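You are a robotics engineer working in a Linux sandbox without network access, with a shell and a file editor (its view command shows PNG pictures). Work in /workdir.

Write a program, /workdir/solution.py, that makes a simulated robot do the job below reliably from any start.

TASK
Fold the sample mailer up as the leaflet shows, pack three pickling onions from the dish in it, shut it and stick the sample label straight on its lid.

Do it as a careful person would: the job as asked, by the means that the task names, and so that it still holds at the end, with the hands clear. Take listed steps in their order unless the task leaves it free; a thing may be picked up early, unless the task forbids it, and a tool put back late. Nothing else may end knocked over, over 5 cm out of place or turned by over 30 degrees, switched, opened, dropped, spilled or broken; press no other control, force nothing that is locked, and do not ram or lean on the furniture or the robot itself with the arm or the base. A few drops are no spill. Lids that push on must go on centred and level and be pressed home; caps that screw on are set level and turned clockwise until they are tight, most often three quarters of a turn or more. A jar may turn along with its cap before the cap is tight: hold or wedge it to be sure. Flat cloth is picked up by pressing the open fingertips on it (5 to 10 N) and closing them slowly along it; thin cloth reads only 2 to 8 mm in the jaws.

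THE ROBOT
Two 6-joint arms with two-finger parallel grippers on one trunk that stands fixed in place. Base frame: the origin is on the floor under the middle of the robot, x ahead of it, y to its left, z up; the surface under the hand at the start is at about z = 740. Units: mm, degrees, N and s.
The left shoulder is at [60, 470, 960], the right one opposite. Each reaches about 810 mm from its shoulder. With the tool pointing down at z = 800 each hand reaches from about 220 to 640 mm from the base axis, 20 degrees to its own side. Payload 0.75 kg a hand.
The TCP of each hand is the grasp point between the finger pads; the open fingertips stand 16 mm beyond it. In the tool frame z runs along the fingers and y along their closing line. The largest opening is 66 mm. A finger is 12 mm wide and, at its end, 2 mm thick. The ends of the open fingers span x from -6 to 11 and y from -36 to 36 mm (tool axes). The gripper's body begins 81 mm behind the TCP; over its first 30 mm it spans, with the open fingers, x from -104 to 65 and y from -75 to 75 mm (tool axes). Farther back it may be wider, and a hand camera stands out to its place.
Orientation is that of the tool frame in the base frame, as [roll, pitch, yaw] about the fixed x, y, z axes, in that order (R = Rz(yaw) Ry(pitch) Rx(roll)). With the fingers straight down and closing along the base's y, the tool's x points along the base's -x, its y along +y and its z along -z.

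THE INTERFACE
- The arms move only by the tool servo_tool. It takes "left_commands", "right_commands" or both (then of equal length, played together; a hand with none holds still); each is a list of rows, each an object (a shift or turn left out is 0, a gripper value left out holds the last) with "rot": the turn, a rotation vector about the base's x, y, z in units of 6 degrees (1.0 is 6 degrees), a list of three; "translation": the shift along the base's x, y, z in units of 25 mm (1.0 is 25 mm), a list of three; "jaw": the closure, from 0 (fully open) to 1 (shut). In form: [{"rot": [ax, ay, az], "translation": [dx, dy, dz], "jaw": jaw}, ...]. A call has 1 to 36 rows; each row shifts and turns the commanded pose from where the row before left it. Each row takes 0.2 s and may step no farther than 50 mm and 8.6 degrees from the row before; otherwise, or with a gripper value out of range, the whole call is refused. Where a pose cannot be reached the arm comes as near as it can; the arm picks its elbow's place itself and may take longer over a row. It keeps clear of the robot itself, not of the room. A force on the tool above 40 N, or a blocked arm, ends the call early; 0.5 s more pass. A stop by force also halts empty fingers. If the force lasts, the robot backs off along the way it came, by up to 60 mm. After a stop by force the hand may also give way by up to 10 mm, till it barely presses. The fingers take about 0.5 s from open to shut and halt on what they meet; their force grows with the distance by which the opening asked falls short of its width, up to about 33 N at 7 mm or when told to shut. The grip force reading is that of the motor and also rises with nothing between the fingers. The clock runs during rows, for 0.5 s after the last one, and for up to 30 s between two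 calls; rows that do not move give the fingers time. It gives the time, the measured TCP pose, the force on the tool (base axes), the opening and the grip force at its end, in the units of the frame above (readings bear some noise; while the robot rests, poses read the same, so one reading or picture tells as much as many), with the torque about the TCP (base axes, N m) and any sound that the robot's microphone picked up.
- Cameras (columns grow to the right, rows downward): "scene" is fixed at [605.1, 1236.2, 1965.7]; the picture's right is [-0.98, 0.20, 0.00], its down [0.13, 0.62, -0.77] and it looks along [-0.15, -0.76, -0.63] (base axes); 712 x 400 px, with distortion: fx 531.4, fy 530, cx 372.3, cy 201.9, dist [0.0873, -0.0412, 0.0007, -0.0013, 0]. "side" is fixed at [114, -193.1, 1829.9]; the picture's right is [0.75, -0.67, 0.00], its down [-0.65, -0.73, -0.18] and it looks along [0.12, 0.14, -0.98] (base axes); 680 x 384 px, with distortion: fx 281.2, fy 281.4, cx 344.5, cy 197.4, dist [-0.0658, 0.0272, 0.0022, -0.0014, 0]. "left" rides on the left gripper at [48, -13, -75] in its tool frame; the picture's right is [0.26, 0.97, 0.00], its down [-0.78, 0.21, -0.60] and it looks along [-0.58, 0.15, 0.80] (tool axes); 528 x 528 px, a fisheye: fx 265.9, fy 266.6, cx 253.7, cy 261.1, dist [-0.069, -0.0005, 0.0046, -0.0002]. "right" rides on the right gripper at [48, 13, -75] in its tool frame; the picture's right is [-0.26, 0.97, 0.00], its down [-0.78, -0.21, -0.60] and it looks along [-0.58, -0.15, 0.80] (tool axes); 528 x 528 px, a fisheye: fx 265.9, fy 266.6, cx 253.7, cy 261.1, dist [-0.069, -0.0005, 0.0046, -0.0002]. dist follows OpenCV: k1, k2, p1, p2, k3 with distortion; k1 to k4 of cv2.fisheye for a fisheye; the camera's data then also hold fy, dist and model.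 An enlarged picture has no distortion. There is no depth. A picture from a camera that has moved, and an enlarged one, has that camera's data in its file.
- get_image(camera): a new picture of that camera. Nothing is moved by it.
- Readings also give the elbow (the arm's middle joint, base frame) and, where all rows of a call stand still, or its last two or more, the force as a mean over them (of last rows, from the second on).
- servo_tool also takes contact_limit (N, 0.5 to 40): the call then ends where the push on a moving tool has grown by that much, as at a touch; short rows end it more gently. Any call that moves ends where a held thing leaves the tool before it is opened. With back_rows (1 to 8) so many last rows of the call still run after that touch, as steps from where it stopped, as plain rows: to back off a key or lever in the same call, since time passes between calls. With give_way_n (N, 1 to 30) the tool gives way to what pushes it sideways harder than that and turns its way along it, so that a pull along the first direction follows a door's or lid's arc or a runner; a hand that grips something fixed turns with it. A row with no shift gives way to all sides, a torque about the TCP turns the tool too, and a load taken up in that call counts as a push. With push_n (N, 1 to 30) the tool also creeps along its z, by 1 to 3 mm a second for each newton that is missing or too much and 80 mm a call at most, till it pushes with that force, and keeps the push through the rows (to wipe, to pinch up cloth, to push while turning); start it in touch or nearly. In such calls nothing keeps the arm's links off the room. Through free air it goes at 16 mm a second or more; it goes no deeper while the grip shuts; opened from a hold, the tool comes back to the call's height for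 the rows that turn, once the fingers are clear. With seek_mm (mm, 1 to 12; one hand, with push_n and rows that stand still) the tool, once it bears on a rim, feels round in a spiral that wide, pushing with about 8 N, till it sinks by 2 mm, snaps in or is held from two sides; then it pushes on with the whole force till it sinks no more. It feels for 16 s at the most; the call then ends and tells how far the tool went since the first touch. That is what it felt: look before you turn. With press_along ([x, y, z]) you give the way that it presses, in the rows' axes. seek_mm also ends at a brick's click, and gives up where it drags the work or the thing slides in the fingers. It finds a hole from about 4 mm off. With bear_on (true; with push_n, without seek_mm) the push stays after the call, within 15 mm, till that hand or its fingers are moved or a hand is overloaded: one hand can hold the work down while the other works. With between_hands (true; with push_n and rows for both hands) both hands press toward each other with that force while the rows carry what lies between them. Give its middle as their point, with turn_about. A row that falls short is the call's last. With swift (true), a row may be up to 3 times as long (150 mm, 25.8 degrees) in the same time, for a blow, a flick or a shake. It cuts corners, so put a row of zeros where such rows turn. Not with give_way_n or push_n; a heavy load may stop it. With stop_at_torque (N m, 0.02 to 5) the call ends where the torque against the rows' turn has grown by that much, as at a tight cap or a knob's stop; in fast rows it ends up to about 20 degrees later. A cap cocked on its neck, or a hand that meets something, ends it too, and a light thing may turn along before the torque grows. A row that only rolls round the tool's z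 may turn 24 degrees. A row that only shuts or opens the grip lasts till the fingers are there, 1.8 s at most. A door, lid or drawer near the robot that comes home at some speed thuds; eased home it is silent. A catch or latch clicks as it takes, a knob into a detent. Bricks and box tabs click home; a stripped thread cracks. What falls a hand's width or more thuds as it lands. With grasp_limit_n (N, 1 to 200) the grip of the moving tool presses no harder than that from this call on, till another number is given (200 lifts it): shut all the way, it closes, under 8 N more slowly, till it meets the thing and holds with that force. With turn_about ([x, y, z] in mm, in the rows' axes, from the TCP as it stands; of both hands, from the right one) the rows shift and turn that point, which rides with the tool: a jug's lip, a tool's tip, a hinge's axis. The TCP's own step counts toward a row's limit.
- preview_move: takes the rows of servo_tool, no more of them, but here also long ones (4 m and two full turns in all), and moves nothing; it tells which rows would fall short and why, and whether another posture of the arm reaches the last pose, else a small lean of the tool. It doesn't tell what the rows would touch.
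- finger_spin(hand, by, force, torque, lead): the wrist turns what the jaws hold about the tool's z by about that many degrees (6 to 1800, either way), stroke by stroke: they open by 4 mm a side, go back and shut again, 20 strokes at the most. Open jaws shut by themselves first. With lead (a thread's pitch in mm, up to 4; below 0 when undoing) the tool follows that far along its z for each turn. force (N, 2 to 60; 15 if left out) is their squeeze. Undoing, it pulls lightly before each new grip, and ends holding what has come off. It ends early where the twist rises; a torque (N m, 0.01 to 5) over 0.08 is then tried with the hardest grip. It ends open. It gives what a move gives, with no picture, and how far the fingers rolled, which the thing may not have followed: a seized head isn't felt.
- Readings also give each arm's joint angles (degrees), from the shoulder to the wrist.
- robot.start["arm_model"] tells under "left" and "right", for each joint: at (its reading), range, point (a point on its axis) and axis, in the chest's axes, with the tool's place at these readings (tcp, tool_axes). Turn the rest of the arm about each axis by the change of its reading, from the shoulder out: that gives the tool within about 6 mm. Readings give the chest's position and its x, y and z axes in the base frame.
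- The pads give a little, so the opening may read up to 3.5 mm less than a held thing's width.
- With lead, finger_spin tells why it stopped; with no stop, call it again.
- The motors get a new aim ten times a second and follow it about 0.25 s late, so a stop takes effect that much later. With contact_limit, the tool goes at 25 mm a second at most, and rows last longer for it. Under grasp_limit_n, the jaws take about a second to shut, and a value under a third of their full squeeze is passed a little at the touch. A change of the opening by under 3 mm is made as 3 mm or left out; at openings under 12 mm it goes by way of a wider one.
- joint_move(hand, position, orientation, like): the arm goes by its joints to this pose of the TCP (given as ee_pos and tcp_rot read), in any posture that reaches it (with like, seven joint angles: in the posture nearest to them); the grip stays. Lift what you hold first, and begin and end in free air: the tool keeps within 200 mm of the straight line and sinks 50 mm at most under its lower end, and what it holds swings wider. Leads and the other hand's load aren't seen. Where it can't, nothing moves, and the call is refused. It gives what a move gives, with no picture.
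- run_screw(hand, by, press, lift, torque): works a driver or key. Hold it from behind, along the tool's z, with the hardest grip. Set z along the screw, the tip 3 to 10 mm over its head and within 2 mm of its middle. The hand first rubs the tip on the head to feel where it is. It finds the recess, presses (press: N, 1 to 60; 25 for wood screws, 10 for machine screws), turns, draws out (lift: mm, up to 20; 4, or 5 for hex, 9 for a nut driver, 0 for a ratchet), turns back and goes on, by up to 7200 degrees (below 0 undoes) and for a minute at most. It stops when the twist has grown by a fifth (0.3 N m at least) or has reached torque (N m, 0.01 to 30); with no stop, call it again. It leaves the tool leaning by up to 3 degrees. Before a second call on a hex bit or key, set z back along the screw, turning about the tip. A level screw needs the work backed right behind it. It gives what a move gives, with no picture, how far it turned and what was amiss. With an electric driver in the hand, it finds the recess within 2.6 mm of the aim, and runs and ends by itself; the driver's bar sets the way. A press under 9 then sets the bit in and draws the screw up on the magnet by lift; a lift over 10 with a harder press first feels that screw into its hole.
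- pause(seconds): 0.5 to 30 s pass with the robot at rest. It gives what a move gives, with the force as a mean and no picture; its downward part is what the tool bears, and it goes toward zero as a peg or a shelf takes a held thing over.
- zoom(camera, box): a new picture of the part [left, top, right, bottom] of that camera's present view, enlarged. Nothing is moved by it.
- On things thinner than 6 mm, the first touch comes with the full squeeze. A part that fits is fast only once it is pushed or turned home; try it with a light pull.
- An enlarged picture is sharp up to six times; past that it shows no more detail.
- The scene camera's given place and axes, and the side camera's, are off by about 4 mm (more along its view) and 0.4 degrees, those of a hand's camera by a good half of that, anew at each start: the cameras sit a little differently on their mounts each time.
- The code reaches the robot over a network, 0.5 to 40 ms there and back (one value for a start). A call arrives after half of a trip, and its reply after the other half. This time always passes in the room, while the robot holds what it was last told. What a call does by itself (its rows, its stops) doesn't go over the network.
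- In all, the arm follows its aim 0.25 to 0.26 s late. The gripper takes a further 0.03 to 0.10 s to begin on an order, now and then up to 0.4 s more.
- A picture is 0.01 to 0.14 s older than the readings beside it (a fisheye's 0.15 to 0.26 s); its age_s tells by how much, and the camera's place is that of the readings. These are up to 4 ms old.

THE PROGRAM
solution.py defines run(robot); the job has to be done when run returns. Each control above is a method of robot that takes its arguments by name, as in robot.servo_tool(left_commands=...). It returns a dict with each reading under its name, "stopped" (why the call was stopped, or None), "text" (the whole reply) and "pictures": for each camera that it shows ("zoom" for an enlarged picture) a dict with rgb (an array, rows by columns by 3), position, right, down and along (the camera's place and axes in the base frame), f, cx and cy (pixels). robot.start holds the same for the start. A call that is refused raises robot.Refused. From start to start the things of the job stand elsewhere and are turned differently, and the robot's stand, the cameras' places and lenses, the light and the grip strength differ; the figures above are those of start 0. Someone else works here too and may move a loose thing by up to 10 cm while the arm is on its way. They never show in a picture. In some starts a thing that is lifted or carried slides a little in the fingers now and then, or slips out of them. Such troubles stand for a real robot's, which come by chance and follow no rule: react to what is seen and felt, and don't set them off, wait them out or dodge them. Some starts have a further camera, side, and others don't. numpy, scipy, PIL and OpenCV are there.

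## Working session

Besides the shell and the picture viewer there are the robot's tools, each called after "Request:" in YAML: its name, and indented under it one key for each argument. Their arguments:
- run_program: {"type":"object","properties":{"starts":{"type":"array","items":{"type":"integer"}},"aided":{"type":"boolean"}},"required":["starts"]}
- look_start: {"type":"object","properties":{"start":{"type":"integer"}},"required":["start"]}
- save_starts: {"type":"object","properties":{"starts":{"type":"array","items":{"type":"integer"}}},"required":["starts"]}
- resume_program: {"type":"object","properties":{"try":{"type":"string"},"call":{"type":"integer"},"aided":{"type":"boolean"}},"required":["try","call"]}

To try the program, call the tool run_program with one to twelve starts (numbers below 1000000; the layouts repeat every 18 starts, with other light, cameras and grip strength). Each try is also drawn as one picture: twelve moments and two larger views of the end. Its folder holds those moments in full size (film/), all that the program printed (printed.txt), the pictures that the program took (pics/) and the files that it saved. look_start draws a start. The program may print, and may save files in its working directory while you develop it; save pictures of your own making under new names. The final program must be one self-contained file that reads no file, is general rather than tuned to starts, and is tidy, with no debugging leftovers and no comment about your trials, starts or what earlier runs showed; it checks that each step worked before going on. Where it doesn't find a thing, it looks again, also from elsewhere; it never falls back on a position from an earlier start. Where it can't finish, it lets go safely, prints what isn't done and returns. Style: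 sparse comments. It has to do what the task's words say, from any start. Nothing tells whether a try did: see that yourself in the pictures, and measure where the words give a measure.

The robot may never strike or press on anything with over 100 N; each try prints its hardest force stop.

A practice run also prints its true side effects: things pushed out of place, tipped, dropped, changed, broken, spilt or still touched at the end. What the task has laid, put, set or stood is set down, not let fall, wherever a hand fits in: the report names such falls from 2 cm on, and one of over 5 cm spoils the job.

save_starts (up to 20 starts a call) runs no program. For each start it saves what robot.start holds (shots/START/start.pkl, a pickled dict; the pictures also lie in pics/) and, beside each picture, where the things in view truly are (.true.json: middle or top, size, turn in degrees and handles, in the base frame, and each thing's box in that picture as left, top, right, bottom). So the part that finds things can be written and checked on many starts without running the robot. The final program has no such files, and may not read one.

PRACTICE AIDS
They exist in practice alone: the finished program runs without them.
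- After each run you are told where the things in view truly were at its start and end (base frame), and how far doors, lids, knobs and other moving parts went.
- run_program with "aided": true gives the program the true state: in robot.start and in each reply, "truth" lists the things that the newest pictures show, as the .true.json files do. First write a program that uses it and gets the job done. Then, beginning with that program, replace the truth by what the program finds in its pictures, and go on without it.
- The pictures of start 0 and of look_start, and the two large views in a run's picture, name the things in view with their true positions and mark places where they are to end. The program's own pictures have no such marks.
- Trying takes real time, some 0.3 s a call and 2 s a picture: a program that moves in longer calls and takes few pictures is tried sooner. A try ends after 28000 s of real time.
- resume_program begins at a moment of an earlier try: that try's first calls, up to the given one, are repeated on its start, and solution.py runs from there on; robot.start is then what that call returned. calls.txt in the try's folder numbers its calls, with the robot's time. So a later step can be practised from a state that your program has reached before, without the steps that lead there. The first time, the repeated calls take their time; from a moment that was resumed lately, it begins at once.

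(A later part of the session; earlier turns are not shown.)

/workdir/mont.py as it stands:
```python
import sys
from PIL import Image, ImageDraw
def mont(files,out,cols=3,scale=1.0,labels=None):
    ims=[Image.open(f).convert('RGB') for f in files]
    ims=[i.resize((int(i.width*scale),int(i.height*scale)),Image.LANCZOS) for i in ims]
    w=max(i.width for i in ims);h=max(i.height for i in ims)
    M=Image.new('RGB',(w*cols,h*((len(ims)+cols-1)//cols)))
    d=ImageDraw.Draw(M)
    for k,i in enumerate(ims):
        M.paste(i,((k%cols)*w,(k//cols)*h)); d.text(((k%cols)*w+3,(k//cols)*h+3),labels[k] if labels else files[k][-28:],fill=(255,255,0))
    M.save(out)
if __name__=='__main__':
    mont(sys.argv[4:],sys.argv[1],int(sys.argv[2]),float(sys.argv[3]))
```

```bash
cd /workdir && cat exp/dev.py last.sh pts.sh
```

```text
import pickle, os
LOG = None
def log(*a):
    global LOG
    if LOG is None:
        LOG = open('log.txt', 'w')
    print(*[np.round(x,1) if isinstance(x,(float,np.floating)) else x for x in a], file=LOG, flush=True)
np.set_printoptions(precision=1, suppress=True, linewidth=200)
TRUE_NAMES = {'front wall':'front','back wall':'back','lid':'lid','tuck flap':'tuck'}
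for _s,_S in (('left','L'),('right','R')):
    for _a,_b in (('outer wall','outer'),('wall top','top'),('inner wall','inner'),('front ear','frontear'),('back ear','backear'),('lid wing','wing')):
        TRUE_NAMES[_s+' '+_a]=_b+_S
def truth(reply):
    out={}
    for t in reply.get('truth',[]):
        if t['name']=='sample mailer': out['at']=(*t['centre'],t['yaw'],t['tilt']);out['tilt']=t['tilt']
        elif 'now' in t: out[TRUE_NAMES[t['name'][14:]]]=t['now']
    return out
def snap(g,tag,P=None,size=260,cams=('scene',),say=False):
    from PIL import Image
    out={}
    for cam in cams:
        if cam in ('left','right'):
            r=g.robot.get_image(camera=cam);im=r['pictures'][cam]['rgb']
        else:
            v=View(g.views[cam]);c=v.project(P);s=size*v.f[0]/np.linalg.norm(P-v.T[:3,3])
            h,w=v.rgb.shape[:2]
            box=[max(0,c[0]-s*.7),max(0,c[1]-s*.5),min(w,c[0]+s*.7),min(h,c[1]+s*.5)]
            r=g.robot.zoom(camera=cam,box=[int(b) for b in box]);im=r['pictures']['zoom']['rgb']
        im=np.ascontiguousarray(im);cv2.putText(im,tag,(5,18),0,.6,(255,255,0),1,cv2.LINE_AA)
        snap.n=getattr(snap,'n',0)+1
        os.makedirs('snap',exist_ok=True);Image.fromarray(im).save(f'snap/{snap.n:03d}_{tag}_{cam}.png')
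        out.update(truth(r))
    if say: log('  ',tag,out)
    return out
def save(g,M,name):
    r=g.robot;g.robot=None
    def flat(o): return {k:v for k,v in o.__dict__.items()}
    pickle.dump(dict(views=g.views,M=flat(M),src={k:flat(v) for k,v in g.sources.items()}),open(name+'.pkl','wb'))
    g.robot=r;log('saved',name,'t',g.reply['time'])
def restore(robot,path):
    d=pickle.load(open(path,'rb'))
    g=Rig.__new__(Rig);g.robot=robot;g.clicks=0;g.views=d['views'];g.sources={}
    for k,v in d['src'].items():
        c=Hand if k in('left','right') else FixedCamera
        o=c.__new__(c);o.__dict__.update(v);g.sources[k]=o
    g.left,g.right=g.sources['left'],g.sources['right'];g.hands=(g.left,g.right)
    M=Mailer(0,0,0);M.__dict__.update(d['M']);M.angles.setdefault('tilt',0.0);g.fixed={n:View(p) for n,p in g.views.items() if n not in('left','right')}
    g.wait()
    return g,M
TIP=vec(2,0,17)
def tipat(M,p,z,x,tip=TIP):
    R=aim(vec(*z),vec(*x));return M.T@pose(R,vec(*p)-R@tip)
def tip(M,h,tip=TIP): return apply(inv(M.T)@h.T,tip)
def mf(M,h): return M.T[:3,:3].T@h.force
def follow(g,M,T0):
    """dev: shift M by the true change of place since T0 (truth 'at')"""
    a=truth(g.reply).get('at')
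    if a is None: return T0
    M.place=M.place+vec(a[0]-T0[0],a[1]-T0[1],a[3]-T0[3]);return a
BODY={'rail':((-25,-77,-112),(25,77,-82)),'cam':((40,-32,-100),(65,32,-75)),'lump':((-104,-27,-150),(-30,27,-105)),'wrist':((-35,-35,-235),(35,35,-112))}
def _pts(lo,hi):
    g=np.stack(np.meshgrid(*[np.linspace(a,b,max(2,int((b-a)/12)+1)) for a,b in zip(lo,hi)],indexing='ij'),-1).reshape(-1,3)
    return g[np.any((g==lo)|(g==hi),1)]
BPTS=np.vstack([_pts(*b) for b in BODY.values()])
def bdist(T,P):
    q=apply(inv(T),P);best=(1e9,'',0)
    for n,(lo,hi) in BODY.items():
        d=np.maximum(lo-q,q-hi);d=np.linalg.norm(np.maximum(d,0),axis=1)+np.minimum(d.max(1),0)
        if d.min()<best[0]: best=(d.min(),n,d.argmin())
    return best
def near_things(b,limit=12):
    g=b.rig;out=[];M=b.mailer.copy();M.angles.update({k:v for k,v in getattr(b,'seen',{}).items() if k!='at'})
    F=M.frames()[EDGE_PANEL];E=np.einsum('kij,kj->ki',F[:,:3,:3],EDGE_AT)+F[:,:3,3]
    for h in g.hands:
        P=apply(h.T,BPTS);n=h.name[0]
        d=np.maximum(P[:,0]-175,np.maximum(P[:,2]-850,805-P[:,2])).min()
        if d<limit: out.append(f'{n}:platform {d:.0f}')
        if P[:,2].min()-TABLE<limit: out.append(f'{n}:table {P[:,2].min()-TABLE:.0f}')
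        d,part,k=bdist(h.T,E)
        if d<limit: out.append(f'{n}:{part}-{list(PANELS)[EDGE_PANEL[k]]} {d:.0f}')
    d=bdist(g.left.T,apply(g.right.T,BPTS))
    if d[0]<40: out.append(f'hands {d[0]:.0f}')
    return ' '.join(out)
def rep(b,tag,*names,pic=None,cams=('scene',),size=330):
    """dev: log truth; pic -> snapshot"""
    if not hasattr(b,'seen'): b.seen={}
    b.seen.update(truth(b.rig.reply))
    if 'side' in b.rig.views and names and getattr(b,'fresh',0): b.seen.update(truth(b.rig.robot.get_image(camera='side')))
    if pic is not None: b.seen.update(snap(b.rig,tag,apply(b.mailer.T,pic),size,cams))
    log(tag,' '.join(f'{n[:1] if len(n)<7 else n}{b.seen.get(n,np.nan):.0f}' for n in names),'at',[int(a) for a in b.seen.get('at',[])[:4] if not 700<a<800],near_things(b))
def sync(b):
    """dev: place the model by the truth"""
    for c in ('scene','side'):
        if c in b.rig.views: b.seen.update(truth(b.rig.robot.get_image(camera=c)))
    a=b.seen['at'];b.mailer.place=vec(a[0],a[1],a[3])+b.bias
    b.mailer.angles.update({k:v for k,v in b.seen.items() if k!='at'})
def load(robot,path,cls):
    g,M=restore(robot,path);b=cls(g,M);b.seen={}
    d=pickle.load(open(path,'rb'))
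    b.bias=d.get('bias',0);b.__dict__.update(d.get('extra',{}))
    begin(b)
    if not b.around: b.around={'dish':box_points((250,250,740),(450,300,786)),'feeder':box_points((290,-500,740),(420,-395,816)),'leaflet':box_points((620,-150,740),(660,150,950))}
    return b
def keep(b,name):
    save(b.rig,b.mailer,name);d=pickle.load(open(name+'.pkl','rb'));d['bias']=0
    d['extra']={k:v for k,v in b.__dict__.items() if k not in('rig','mailer','seen','bias')};pickle.dump(d,open(name+'.pkl','wb'))
def where(b,h,tag,T=None,pic=None):
    T=h.aimed if T is None else T
    t=truth(b.rig.reply);at=t.pop('at',[])
    log('   ',tag,'err',b.mailer.T[:3,:3].T@(h.T-T)[:3,3],'w',h.width,'g',b.rig.reply.get(h.name+'_grasp_force'),[int(a) for a in at],' '.join(f'{k}={v:.0f}' for k,v in t.items() if abs(v)>1.5 and k[:3] in('inn','top','out','win')))
    if getattr(b,'pics',0): snap(b.rig,tag,h.T[:3,3],90,b.pics)
def ears(b):
    r=b.rig.robot.get_image(camera='side' if 'side' in b.rig.views else 'scene')
    log('   ears',{t['name'][14:-4]:(t['centre'][2]-740,t['now']) for t in r['truth'] if t['name'].endswith(' ear')})
def close_up(b,cam,P,half,tag):
    from PIL import Image
    g=b.rig;s=g.shot(cam);P=apply(b.mailer.T,P);c=s.project(P);r=half*s.f[0]/np.linalg.norm(P-s.T[:3,3])
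    rr=g.robot.zoom(camera=cam,box=[int(max(0,c[0]-r)),int(max(0,c[1]-r)),int(min(527,c[0]+r)),int(min(527,c[1]+r))]);im=np.ascontiguousarray(rr['pictures']['zoom']['rgb'])
    cv2.putText(im,tag,(5,18),0,.6,(255,255,0),1,cv2.LINE_AA);snap.n=getattr(snap,'n',0)+1
    os.makedirs('snap',exist_ok=True);Image.fromarray(im).save(f'snap/{snap.n:03d}_{tag}_{cam}.png')
def sounds(g): return [l for l in g.reply['text'].split('\n') if 'sound' in l.lower() or 'click' in l]
def heard(r):
    if r.get('heard'): log('HEARD',r['heard'])

FRESH={}
def seen(r):
    FRESH.update(truth(r));return r
def looked(b,shots,names):
    M=b.mailer;t=dict(FRESH);FRESH.clear();a=t.get('at');looked.n=getattr(looked,'n',0)+1
    if not hasattr(b,'seen'): b.seen={}
    b.seen.update(t)
    import traceback;st=[f.name for f in traceback.extract_stack() if f.filename.endswith('solution.py')]
    off=[f'{k}={M.angles[k]:.0f}/{t.get(k,np.nan):.0f}'+(f'~{M.doubt[k]:.0f}' if k in names else '') for k in M.angles if k in names or abs(M.angles[k]-t.get(k,M.angles[k]))>5]
    log(f'look{looked.n}',st[-3],M.place.round().astype(int),'err',M.place-vec(a[0],a[1],a[3]) if a else '?','sup %.0f'%M.support,*off)
    os.makedirs('looks',exist_ok=True)
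    pickle.dump(dict(M=M.__dict__,t=t,shots=[{k:(cv2.imencode('.png',v)[1] if k=='rgb' else v) for k,v in s.__dict__.items() if k in('rgb','T','f','c','k','fisheye','start','pivot','basis','sigma','error','given','state')}|{'src':[n for n,v in b.rig.sources.items() if v is s.source][0]} for s in shots],src={k:v.__dict__ for k,v in b.rig.sources.items()}),open(f'looks/{looked.n}.pkl','wb'))
def trace():
    import traceback,sys
    return '>'.join(f.name for f in traceback.extract_tb(sys.exc_info()[2])[1:])
TIMES={}
class Timed:
    def __init__(s,r): s.r=r;s.start=r.start;s.Refused=r.Refused
    def __getattr__(s,n):
        import time
        def f(**k):
            t=time.time();out=getattr(s.r,n)(**k);e=TIMES.setdefault(n,[0,0]);e[0]+=1;e[1]+=time.time()-t;return out
        return f
def begin(b):
    import time
    b.rig.views=getattr(b.rig,'views',None) or b.rig.robot.start['pictures'];b.seen={};b.rig.robot=Timed(b.rig.robot);begin.t=time.time()
def times():
    import time
    log('TIMES %.0f cpu %.0f'%(time.time()-begin.t,time.process_time()),{k:(n,round(t)) for k,(n,t) in TIMES.items()})
def mark(b,step):
    name=getattr(step,'__name__',None) or step.func.__name__+suffix(step.args[0])
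    b.n=getattr(b,'n',0)+1;log('==',b.n,name);keep(b,'s%d'%b.n)
def finish(b):
    times();log('END t',b.rig.reply['time']);label_state(b,'end',b.mailer.T)
    log(b.seen);snap(b.rig,'end',apply(b.mailer.T,(0,0,50)),300,tuple(b.rig.fixed))
def label_state(b,tag,F):
    h=b.rig.right
    t=[t for c in ('right','left','scene') for t in b.rig.robot.get_image(camera=c).get('truth',[]) if t['name']=='sample label'][:1]
    log('  label',tag,F[:3,:3].T@(h.T-h.aimed)[:3,3],h.width,[(apply(inv(F),k['centre']),round(wrap(k['yaw']-np.degrees(np.arctan2(F[1,0],F[0,0])))),k['tilt'],k['foot_top_z']) for k in t],near_things(b))
#!/bin/bash
# last.sh [run-prefix]: log of the newest try (V=regex to hide, G=regex to keep, N lines), montage of its snaps
cd /workdir; d=${D:-$(ls -dt runs/*/ | head -1)}; echo $d; grep -v "${V:-touch\|^saved}" $d/log.txt | grep "${G:-.}" | cut -c1-${W:-170} | tail -${N:-60}; tail -2 $d/printed.txt
if [ -d $d/snap ]; then python3 mont.py v/a.png ${1:-3} ${2:-0.9} $d/snap/*.png; else python3 -c "from PIL import Image;Image.new('RGB',(8,8)).save('v/a.png')"; fi
#!/bin/bash
# pts.sh run-dir: resume points
d=$(ls -d /workdir/runs/$1* | head -1); grep -B1 -h '^saved' $d/log.txt | grep -v '^--' | paste - - | while read a n name b s c t; do echo -n "$s:$name@$(grep " $t s " $d/calls.txt | tail -1 | awk '{print $1}') "; done; echo
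```

```bash
cd /workdir && ls -d runs/119* runs/10[5-9]* runs/11[0-6]*; for s in 88 63; do sed -n '/fold_flaps/,$p' runs/119_start$s*/log.txt | grep -v "touch\|^saved\|^    " | cut -c1-190 | head -48; done
```

```text
runs/105_start7
runs/106_start7
runs/107_start7
runs/108_start7
runs/109_start7
runs/110_start7
runs/111_start7
runs/112_start0
runs/112_start14
runs/112_start7
runs/113_start0
runs/114_start0
runs/115_start0
runs/116_start0
runs/119_start18
runs/119_start20
runs/119_start29
runs/119_start31
runs/119_start41
runs/119_start53
runs/119_start63
runs/119_start88
== 12 fold_flaps
bring box [372. -34. -90.] [8. 8. 4.]
look50 confirm [372 -36 -91] err [ 4.2 -0.9  0.5] sup 342 topR=75/87 topL=-0/88 backearL=84/90
swept [ 1.7 -0.1 -0.1] [ 1.6  2.4 -0.1] w0 w-1 t12 l2 at [370, -34, -94] 
swept [ 3.9 -3.1  0.1] [3.7 5.4 1. ] w0 w-1 t22 l4 at [368, -35, -96] 
swept [ 4.7 -4.2 -0.4] [4.4 7.9 7.5] w0 w-1 t29 l5 at [368, -36, -96] 
swept [ 4.  -3.4 -0.7] [0.9 3.4 4.7] w0 w-1 t68 l4 at [368, -35, -96] 
swept [ 3.  -1.9 -0.4] [-0.6  1.   3.6] w0 w-1 t110 l2 at [368, -35, -95] 
swept [ 0.2  1.7 -0.3] [-4.3 -3.3  2.7] w0 w-1 t129 l-0 at [373, -36, -91] 
squeezed 25.8 w0 w-1 t146 l-0 b90 at [372, -36, -91] 
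left w0 w-1 t76 l-1 b90 at [373, -36, -91] 
swept [0.3 2.1 0. ] [-0.5 -1.4 -0.7] w0 w18 t76 l-1 at [370, -33, -94] 
swept [0.4 2.1 0. ] [ 1.4  1.  -0.8] w1 w23 t76 l-2 at [363, -28, -98] 
swept [0.2 2.4 0. ] [ 2.7  0.8 -0.7] w1 w44 t76 l-2 at [363, -28, -98] 
swept [-3.6  6.7  0.1] [-0.8 -2.4 -1.6] w1 w62 t76 l-1 at [377, -32, -91] 
swept [-2.4  5.9 -0.1] [-1.5 -2.5 -0.2] w1 w38 t76 l-1 at [377, -33, -91] 
swept [-2.2  5.4 -0.2] [-1.1 -0.6 -0.8] w1 w38 t76 l-1 at [376, -33, -91] 
squeezed 2.2 w1 w8 t76 l-1 b90 at [372, -35, -92] r:rail-wingR 11
swept [ 0.5 -0.1  0.1] [0.  2.8 1.2] w13 w15 t76 l-1 at [368, -39, -87] r:rail-wingR 12
swept [-2.3  3.4  0.1] [-0.9  2.   1.3] w20 w21 t76 l-2 at [364, -41, -84] 
swept [-4.1  3.7  0.1] [-0.8  2.1  1.3] w42 w21 t76 l-2 at [364, -41, -84] 
swept [-2.4 -0.6 -1.7] [2.1 4.9 1.2] w76 w20 t76 l-2 at [367, -43, -85] 
swept [-0.9 -1.  -1.3] [2.1 5.3 1.2] w112 w14 t76 l-1 at [372, -39, -89] 
swept [-1.9  0.4 -1.1] [2.2 5.2 1.2] w137 w13 t76 l-1 at [372, -39, -89] 
squeezed 7.4 w172 w10 t76 l-1 b90 at [372, -36, -90] r:rail-wingR 12
left w92 w10 t76 l-1 b90 at [372, -36, -90] r:rail-wingR 12
left w92 w22 t76 l-1 b90 at [372, -36, -90] 
look51 attempt [376 -37 -90] err [ 3.8 -1.5 -0. ] sup 351 lid=-1/nan~2 tuck=75/nan~2 topR=75/87 innerR=-1/92 wingR=20/22~2 topL=-0/88 wingL=97/92~7
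== 13 fold_flaps
bring box [372. -34. -90.] [8. 8. 4.]
look52 confirm [376 -38 -90] err [ 3.8 -2.2  0.1] sup 419 topR=76/87 topL=-0/88 wingL=97/92
swept [-4.2  7.8  0.4] [-5.8 -6.9 -0.2] w92 w22 t76 l1 at [371, -59, -93] 
swept [-4.2  7.8  0.4] [-5.6 -6.8 -0.3] w92 w22 t76 l1 at [371, -59, -93] 
swept [-4.2  7.9  0.5] [-5.2 -6.8  0.2] w92 w22 t76 l1 at [371, -59, -93] 
swept [-3.   6.8  0.7] [-4.  -5.6 -1. ] w92 w22 t85 l1 at [371, -59, -93] 
swept [-1.3  4.5  0.1] [-4.4 -5.6 -0.8] w92 w22 t110 l0 at [371, -59, -93] 
swept [-0.2  2.  -0.4] [-3.5 -3.   2.3] w92 w22 t129 l1 at [371, -59, -93] 
squeezed 53.0 w92 w22 t114 l-4 b90 at [366, -62, -93] 
left w92 w22 t59 l-1 b90 at [365, -62, -93] 
swept [-5.   7.6 -1.6] [-1.8 -3.4 -1.3] w92 w25 t59 l1 at [363, -61, -94] 
swept [-4.9  7.8 -0.8] [-1.4 -3.4 -1. ] w92 w27 t59 l2 at [352, -54, -100] 
swept [-4.7  8.  -0.6] [-1.8 -3.5 -1.3] w92 w27 t60 l2 at [346, -45, -103] 
swept [-4.2  6.8 -1.1] [-1.  -3.3 -2.2] w92 w27 t60 l2 at [342, -30, -104] 
swept [-1.3  3.9 -1.4] [-0.8 -1.5 -0.9] w92 w27 t60 l2 at [341, -26, -104] 
swept [-0.5  1.9 -1.7] [ 0.6 -0.7 -1.1] w92 w27 t60 l2 at [341, -26, -104] 
squeezed 0.0 w92 w27 t60 l2 b90 at [341, -26, -104] 
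swept [ 4.4 -5.4 -1.6] [2.5 7.1 2.4] w92 w27 t60 l2 at [329, -31, -101] 
swept [ 4.9 -5.6 -0.6] [2.5 7.3 2.5] w92 w27 t60 l2 at [329, -31, -101] 
== 13 fold_flaps
bring box [372. -34. -90.] [8. 8. 4.]
look55 confirm [372 -34 -91] err [ 4.3 -0.3  0.4] sup 427 topR=85/94 topL=-0/92 backearL=81/90 wingL=0/-24
swept [ 1.7 -0.1  0.2] [2.8 3.6 1.1] w-5 w-1 t12 l2 at [370, -32, -94] 
swept [ 4.1 -3.1  0.1] [4.1 6.  2. ] w-3 w-1 t22 l4 at [369, -33, -96] 
swept [ 4.6 -4.1 -0.3] [4.5 7.5 7.7] w-2 w-1 t30 l5 at [369, -34, -96] 
swept [ 3.6 -2.6 -0.2] [0.6 2.8 4.1] w-3 w-1 t70 l4 at [371, -34, -95] 
swept [ 2.5 -1.  -0.3] [-0.2  1.   6. ] w-4 w-1 t104 l2 at [371, -33, -94] 
swept [0.2 1.4 0.1] [-4.  -3.2  3.4] w-8 w-1 t128 l-0 at [374, -34, -91] 
squeezed 22.5 w-7 w-1 t148 l-0 b91 at [371, -34, -92] 
left w-8 w-1 t80 l-1 b91 at [372, -34, -91] 
swept [ 0.2  1.4 -0.1] [ 0.2 -1.8  0.5] w-5 w19 t80 l-2 at [369, -32, -93] 
swept [ 0.3  1.3 -0.1] [2.3 0.4 1.1] w-0 w26 t80 l-2 at [364, -28, -97] 
swept [ 0.4  1.5 -0. ] [2.4 0.2 1. ] w-0 w47 t80 l-2 at [364, -27, -97] 
swept [-2.3  5.6  0.1] [ 1.1 -1.8 -1. ] w-5 w81 t80 l-1 at [373, -30, -93] 
swept [-2.4  5.5  0.1] [ 1.2 -2.4 -1.3] w-5 w106 t80 l-1 at [374, -30, -92] 
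swept [-2.4  5.4  0.1] [ 2.4 -0.7 -1.3] w-5 w129 t80 l-1 at [375, -30, -92] 
squeezed 6.8 w-6 w172 t80 l-1 b91 at [372, -32, -92] 
swept [ 4.2 -6.4 -0.9] [3.8 5.7 1.6] w-19 w172 t80 l-2 at [381, -32, -94] 
swept [ 3.1 -5.1  0.4] [3.9 5.9 1.7] w-11 w172 t80 l-2 at [381, -32, -94] 
swept [ 1.6 -3.4  0.3] [3.8 5.9 1.8] w-3 w172 t80 l-2 at [381, -33, -94] 
swept [ 0.1 -4.3 -2.4] [2.9 4.7 2.3] w-6 w172 t80 l-2 at [380, -33, -93] 
swept [ 0.7 -2.7 -1.8] [1.9 2.9 1.9] w-13 w172 t80 l-2 at [377, -31, -93] 
swept [-1.2 -1.6 -0.4] [2.1 1.8 1.3] w-13 w172 t80 l-1 at [376, -31, -94] 
squeezed 2.1 w-9 w172 t80 l-1 b91 at [370, -31, -92] l:rail-wingL 12
left w-13 w172 t80 l-1 b90 at [370, -30, -92] 
left w-13 w104 t80 l-1 b90 at [371, -29, -91] 
look56 attempt [375 -27 -91] err [3.7 1.9 0.2] sup 331 lid=-0/nan~2 tuck=79/nan~2 topR=85/94 frontearR=95/90 wingR=106/104~6 topL=-0/92 backearL=83/90 wingL=14/-13~8
== 14 fold_flaps
bring box [372. -34. -90.] [8. 8. 4.]
look57 confirm [375 -28 -91] err [4.  1.3 0. ] sup 467 topR=84/94 topL=-0/92 backearL=83/90 wingL=13/-13
swept [-3.8  6.1  1. ] [-5.7 -8.1  1.4] w-7 w104 t80 l-1 at [379, -26, -90] 
swept [-3.8  6.2  1. ] [-5.2 -7.8  2.8] w-7 w104 t80 l-1 at [379, -26, -90] 
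swept [-3.7  6.4  1. ] [-4.7 -7.6  0.9] w-7 w104 t80 l-1 at [379, -26, -90] 
swept [-3.8  7.   1. ] [-2.8 -6.   0.3] w-7 w104 t80 l-0 at [380, -26, -90] 
swept [-3.7  7.   1. ] [-1.6 -3.2  0. ] w-7 w104 t81 l-0 at [380, -26, -90] 
swept [-4.7  8.3  1. ] [-5.1 -8.7 -1.4] w-9 w104 t91 l-1 at [382, -26, -89] 
squeezed 55.2 w-10 w103 t96 l-3 b90 at [377, -30, -88] 
left w-8 w103 t68 l-1 b90 at [378, -29, -89] 
swept [-2.   5.2  0.7] [-4.5 -4.5 -1.2] w-8 w103 t68 l-1 at [378, -28, -90] 
swept [-2.5  5.9  0.9] [-3.8 -5.  -2.3] w-7 w103 t68 l-1 at [379, -27, -90] 
swept [-2.5  6.   0.9] [-3.  -5.2 -1.5] w-7 w103 t68 l-1 at [379, -27, -90] 
swept [-2.5  6.3  0.9] [-2.1 -4.6 -2.8] w-7 w103 t68 l-0 at [379, -27, -90] 
swept [-2.4  6.2  0.9] [-0.9 -1.8 -0.3] w-7 w106 t68 l-0 at [379, -27, -90] 
swept [-2.4  6.   0.9] [-3.  -4.5 -1.7] w-8 w126 t68 l-0 at [379, -27, -90] 
squeezed 7.0 w-6 w172 t68 l-0 b90 at [374, -28, -92] 
swept [ 1.7 -1.6  2. ] [4.8 7.3 1.9] w35 w172 t68 l-1 at [382, -32, -92] 
swept [ 3.3 -3.   1.1] [2.3 5.1 2.2] w56 w172 t68 l-2 at [378, -31, -90] 
```

```bash
cd /workdir && cat env.py; cat runs/107_start7*/log.txt | cut -c1-200 | head -60
```

```text
"""kinematic dry run of the stages from scratch: python3 env.py stage x,y,yaw ... (LIM=n prints clearances)"""
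import sys,os,pickle,traceback,numpy as np,clr
import solution as S
from solution import *
START=pickle.load(open('/workdir/shots/7/start.pkl','rb'))
class Rob:
    start=START
    def get_image(self,**k): return {'truth':[]}
PTS=[];NOTE={};B=[];LAST={};LIM=float(os.environ.get('LIM',-99));ENV=os.environ.get('ENV')
SYNC=dict(wingR=12,outerL=30,outerR=30,innerL=30,innerR=30,tilt=17)
def play(self,rows,**o):
    b=B[0];n=len(next(iter(rows.values())));M=b.mailer;worst={}
    def note(k,d): worst[k]=min(worst.get(k,999),d)
    for h,p in rows.items():
        Q=np.array([h.goal]+[r[0] for r in p])
        NOTE['q6']=min(NOTE.get('q6',99),np.abs(Q[:,4]).min())
    if LIM>-99: C=clr.cloud([M.angles]);C=(apply(M.T,C[0]),C[1])
    for k in sorted(set(list(range(0,n,2))+[n-1])):
        for h,p in rows.items(): h.goal,h.jaw,h.push=p[k];h.q=h.goal.copy();h.read=h.chain(h.q)[0];h.width=66*(1-h.jaw)
        for h in self.hands:
            A=apply(h.T,clr.body(h.width)[3]);c=h.name[0]+':'
            note(c+'platform',np.maximum(A[:,0]-178,np.maximum(A[:,2]-850,805-A[:,2])).min());NOTE['plat']=min(NOTE.get('plat',99),worst[c+'platform'])
            if ENV: PTS.append(apply(inv(M.T),A[A[:,2]<TABLE+90]))
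            if LIM>-99:
                d,part,i=clr.dist(h.T,h.width,C[0],0,4)
                if part: note(c+part+'-'+C[1][i],d-1.5)
                note(c+'table',apply(h.T,clr.body(h.width)[4])[:,2].min()-743)
        if LIM>-99: note('hands',clr.dist(self.left.T,self.left.width,A[::2])[0]-15)
    bad=[f'{k} {d:.0f}' for k,d in worst.items() if d<min(LIM,LAST.get(k,99)-2)];LAST.clear();LAST.update(worst)
    if bad:
        st=[f for f in traceback.extract_stack() if f.filename.endswith('solution.py')]
        print('  !','>'.join(f.name for f in st[1:] if f.name not in('fly','move','swing','travel')),', '.join(bad))
def look(b,**k):
    b.rig.reply={**b.rig.reply}
    b.mailer.angles.update({n:v for n,v in SYNC.items() if n in k and b.mailer.angles[n]<v});return 0
S.Bench.look=look;S.Rig.play=play;S.Rig.wait=lambda *a:None;S.Hand.learn_lag=lambda *a:None;S.Bench.bring=lambda *a:None
S.Bench.lane=lambda b,s:(b.mailer.place,0);S.Rig.shot=lambda *a:None;S.Packer.onions=lambda *a:([],[]);S.fit_label=lambda s,p,*a,**k:(p,1)
S.Bench.touch=lambda self,goals,force,gap=6:(self.rig.move({h:[(T,None,-force*Z)] for h,T in goals.items()}),[0]*len(goals))[1]
for n in('log','snap','rep','where','keep','label_state','mark'): setattr(S,n,lambda *a,**k:None)
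def bench(place,angles):
    g=Rig(Rob());b=Job(g,Mailer(*place,angles));B[:]=[b]
    for s in(1,-1):
        h=b.hand(s);h.goal=h.q=h.posture(b.tool(s,vec(250,-25,130),Z));h.read=h.chain(h.q)[0]
    PTS.clear();NOTE.clear();LAST.clear();return b
W=dict(back=85,front=85,wingR=12);E_=dict(W,frontearL=84,frontearR=84,backearL=84,backearR=84)
SL=dict(E_,outerL=90,topL=81,innerL=99);TR=dict(SL,outerR=90,topR=81,innerR=99);FL=dict(TR,wingL=90,wingR=90,tuck=80);SH=dict(FL,lid=90,back=90,tuck=90)
def s_put(b):
    Hand.width=property(lambda s:40,lambda s,v:0)
    try:
        for p in((-46,20),(46,20),(0,-22),(0,20),(-46,-18),(46,-18)): print(p) if LIM>-99 else 0;b.put(-1,*p)
        b.count(3)
    finally: del Hand.width
def s_lay(b): b.lay_label();b.park(1,-1,height=120);b.label_on_lid();b.smooth_label(17,0)
STAGES=dict(back=(Job.raise_back,{}),front=(Job.raise_front,dict(back=62,wingR=12)),front2=(Job.raise_front,dict(back=62,wingR=12,front=78)),square=(Job.square_back,dict(W,back=58)),
 earsL=(lambda b:b.ears(-1),W),earsR=(lambda b:b.ears(1),dict(W,frontearL=84,backearL=84)),sideL=(lambda b:b.side_wall(-1),dict(E_,front=70,back=78)),sideR=(lambda b:b.side_wall(1),SL),
 curlL=(lambda b:b.side_wall(-1),dict(E_,front=88,back=88,outerL=51,topL=30,innerL=75)),curlR=(lambda b:b.side_wall(1),dict(SL,front=88,back=88,outerR=51,topR=30,innerR=75)),put=(s_put,TR),lid=(Job.fold_flaps,TR),shut=(Job.lower_lid,FL),lay=(s_lay,SH))
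def trial(name,place):
    f,a=STAGES[name];b=bench(place,a)
    try: f(b);b.withdraw(False)
    except Failed as e:
        tb=[t.name for t in traceback.extract_tb(sys.exc_info()[2])][1:];tb=[t for t in tb if t!='<lambda>']
        return 'X'+tb[1][:9]+('L' if 'left' in str(e) else 'R')
    return '%d/%d'%(NOTE['plat'],NOTE['q6'])
def envelope():
    P=np.vstack(PTS)
    for s in(-1,1):
        for hgt in(22,50,79):
            Q=P[(P[:,2]<hgt)&(s*P[:,0]>215)]
            if len(Q): print('   ',s,hgt,' '.join(f'{v}:{(s*Q[(Q[:,1]>=v)&(Q[:,1]<v+50),0]).max():.0f}' for v in range(-200,300,50) if ((Q[:,1]>=v)&(Q[:,1]<v+50)).any()))
LANE=dict(curlL='sideL',curlR='sideR',front2='front',square='front',walls='earsR',put='box',lid='box',shut='box',lay='box')
if __name__=='__main__':
    for name in [a for a in sys.argv[2:]] or STAGES:
        x,(lo,hi),_,_=ROOM[LANE.get(name,name)]
        if sys.argv[1]=='mid':
            print(name,trial(name,(x,(lo+hi)/2,-90)));ENV and envelope()
        else: print(f'{name:7}',' '.join(f'{trial(name,(x+dx,y,-90+a)):11}' for y in(lo-5,hi+5) for dx in(-10,10) for a in(-4,4)),flush=True)
swept [ 1.8 -2.1 -1. ] [2.8 2.6 2.3] wingL=1 wingR=8 tuck=8 lid=2 at [341, 12, 741, -91, 0] 
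swept [ 3.8 -5.5 -1.2] [4.5 7.  4. ] wingL=1 wingR=8 tuck=14 lid=4 at [339, 11, 741, -93, 0] 
swept [ 3.8 -5.6 -1.2] [ 4.4  7.1 11.4] wingL=1 wingR=8 tuck=26 lid=4 at [339, 11, 741, -93, 0] 
swept [ 3.8 -5.7 -1.3] [2.6 6.5 8.5] wingL=1 wingR=8 tuck=58 lid=4 at [339, 11, 741, -93, 0] 
swept [ 3.  -4.  -0.9] [1.  3.9 5.8] wingL=1 wingR=8 tuck=112 lid=2 at [339, 12, 741, -93, 0] 
swept [ 0.8 -0.5 -1. ] [-2.2 -1.2  3.6] wingL=1 wingR=8 tuck=135 lid=0 at [343, 11, 741, -90, 0] 
squeezed 23.7 wingL=1 wingR=8 tuck=148 lid=0 back=90 at [345, 11, 741, -89, 0] 
left wingL=1 wingR=8 tuck=79 lid=-0 back=90 at [346, 11, 741, -88, 0] 
swept [ 0.   0.9 -1. ] [-1.3 -1.  -0.9] wingL=1 wingR=18 tuck=79 lid=0 at [343, 12, 741, -90, 0] 
swept [ 2.1 -1.8 -0.8] [ 0.9  1.3 -0.7] wingL=1 wingR=28 tuck=79 lid=-0 at [337, 13, 741, -93, 0] 
swept [ 2.  -1.7 -0.8] [ 1.7 -0.7 -1. ] wingL=1 wingR=52 tuck=79 lid=-0 at [337, 13, 742, -93, 0] 
swept [ 1.8 -1.6 -0.8] [ 1.7 -2.3 -2.6] wingL=1 wingR=80 tuck=79 lid=-0 at [337, 13, 742, -93, 0] 
swept [ 0.5 -0.  -0.9] [ 1.6 -4.1 -1.7] wingL=1 wingR=109 tuck=79 lid=-0 at [341, 12, 741, -91, 0] 
swept [-0.2  1.1 -0.8] [ 2.4 -1.7 -1.3] wingL=1 wingR=134 tuck=79 lid=-0 at [343, 12, 741, -90, 0] 
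squeezed 6.7 wingL=1 wingR=172 tuck=79 lid=-0 back=90 at [344, 12, 742, -90, 0] 
swept [ 0.7  2.3 -0.1] [-1.4 -3.2  0.5] wingL=18 wingR=172 tuck=79 lid=-0 at [343, 13, 742, -88, 1] 
swept [-3.2  4.9 -0.1] [-3.3 -6.1  0.7] wingL=25 wingR=172 tuck=79 lid=-0 at [337, 12, 742, -85, 1] 
swept [-3.5  3.9 -0.3] [-2.5 -5.1  0.6] wingL=52 wingR=172 tuck=79 lid=-0 at [338, 11, 742, -85, 0] 
swept [-1.1 -0.2 -0.2] [ 1.5 -0.2  0.6] wingL=85 wingR=172 tuck=79 lid=-1 at [344, 9, 742, -87, 0] 
swept [-0.6  0.3 -1.2] [2.4 0.8 0.3] wingL=111 wingR=172 tuck=79 lid=-1 at [347, 10, 742, -90, 0] 
swept [-1.9  0.4 -0.3] [2.6 1.6 0.4] wingL=131 wingR=172 tuck=79 lid=-1 at [349, 11, 742, -90, 0] 
squeezed 7.0 wingL=172 wingR=172 tuck=79 lid=-1 back=90 at [347, 14, 742, -90, 0] 
left wingL=92 wingR=172 tuck=79 lid=-1 back=90 at [349, 14, 742, -91, 0] 
left wingL=92 wingR=104 tuck=79 lid=-1 back=90 at [350, 15, 741, -90, 0] 
look1 run [353  13 -91] err [ 3.1 -1.7 -0.6] sup 404 lid=-0/nan~1 tuck=78/nan~2 wingR=100/104~8 backearL=83/90 wingL=90/92~2
saved s11 t 929.6
end front=90 back=90 lid=-1 at [350, 15, 741, -90, 0] 
```

```bash
cd /workdir && for d in runs/119_*; do echo $d; grep -n "^==\|wing[LR]=\|-wing" $d/log.txt | sed '/fold_flaps/,$d' | grep -v "^[0-9]*:    " | sed -E 's/err \[[^]]*\] sup [0-9]+//; s/(top|inner|outer|frontear|backear|front|back)[LR]?=[^ ]* ?//g' | cut -c1-110 | awk '/==/{h=$0;next}{if(h)print h;h="";print}' | tail -12; done
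```

```text
runs/119_start18
292:look61 attempt [373 -36 -90]  wingR=18/72
293:== 12 side_wallR
304:look65 loosen [385  44 -90]  lid=0/-8 wingR=18/72 
308:wide o-0 t146 i32 f91 b88 at [390, 42, -90] r:lump-wingR 0
309:pinch 21 o0 t143 i36 f91 b88 at [390, 42, -90] r:lump-wingR 5
310:pinch 3 g19 o-4 t130 i50 f91 b88 at [388, 41, -90] r:lump-wingR 11 hands 35
311:drag 2 [ 1.9  5.5 15. ] [-4.5 -3.6  0.6] o0 t127 i52 f91 b88 at [388, 41, -91] r:lump-wingR 9 hands 36
312:drag 2 [ 0.6  3.1 18.6] [-5.4 -3.6  3.8] o0 t131 i48 f91 b88 at [387, 41, -91] r:lump-wingR 8 hands 35
313:drag 3 [-3.7 -3.8 22.6] [-7.3 -3.4  6.3] o2 t135 i44 f91 b88 at [387, 41, -91] r:lump-wingR 7 hands 34
314:drag 3 [-3.4  1.2 26. ] [-8.1 -3.5  8.5] o4 t136 i43 f91 b88 at [387, 41, -91] r:lump-wingR 6 hands 33
315:eased 26 o4 t136 i43 f91 b88 at [387, 41, -91] r:lump-wingR 4
319:look66 attempt [370 -35 -90]  wingR=18/72 
runs/119_start20
6:== 1 raise_back
24:look5 lift_back [301 -37 -92]  wingR=7/6~1
66:== 3 square_back
90:look19 attempt [374 -37 -90]  wingR=-0/-2~2 
174:== 7 side_wallR
205:eased 26 o90 t20 i39 f88 b88 at [409, 49, -86] l:lump-wingL 11 r:rail-innerR -5
206:off o73 t12 i19 f88 b88 at [411, 49, -84] l:lump-wingL 10
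207:up o53 t-2 i8 f88 b88 at [412, 49, -84] l:lump-wingL 11 r:cam-innerR -8
228:== 9 side_wallR
235:wide o89 t98 i49 f88 b89 at [390, 25, -89] r:lump-wingR 12
runs/119_start29
6:== 1 raise_back
24:look5 lift_back [302 -22 -91]  wingR=10/10~2
94:== 4 square_back
118:look23 attempt [377  -1 -90]  wingR=5/5~2 
runs/119_start31
6:== 1 raise_back
24:look5 lift_back [294 -49 -90]  wingR=8/7~1
95:== 4 square_back
112:look23 attempt [376 -40 -90]  wingR=-2/-2~2 
113:== 5 square_back
131:look25 attempt [376 -40 -90]  wingR=-1/-2~1 
132:== 6 earsL
146:frontearL frontearL166 f76 b91 at [383, -54, -91] l:lump-wingL 7 r:cam-lid 3
runs/119_start41
6:== 1 raise_back
24:look5 lift_back [302 -28 -91]  wingR=12/11~1
68:== 3 square_back
93:look19 attempt [377 -26 -90]  wingR=-2/-2~2 
runs/119_start53
6:== 1 raise_back
24:look5 lift_back [304 -39 -92]  wingR=7/6~1
87:== 4 square_back
111:look21 attempt [376 -22 -89]  wingR=-2/-2~2 
runs/119_start63
205:look44 confirm [384 -58 -90]  wingL=0/-24
206:look45 side_wall [384  24 -90]  wingL=0/-24
215:look47 loosen [385  24 -90]  wingL=0/-24
230:look48 attempt [371 -35 -90]  wingL=0/-24
231:== 10 pack_one
237:look49 put [372 -35 -90]  wingL=0/-24
240:look50 attempt [372 -34 -90]  wingL=0/-24
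241:== 11 pack_one
247:look51 put [372 -35 -90]  wingL=0/-24
250:look52 attempt [372 -34 -90]  wingL=0/-24
251:== 12 pack_one
260:look54 attempt [372 -33 -90]  wingL=0/-24
runs/119_start88
6:== 1 raise_back
24:look5 lift_back [299 -45 -89]  wingR=9/9~1
87:== 4 square_back
105:look19 attempt [378 -35 -89]  wingR=-1/-2~2 
106:== 5 earsL
120:frontearL frontearL163 f77 b86 at [377, -52, -91] l:lump-wingL 12
```

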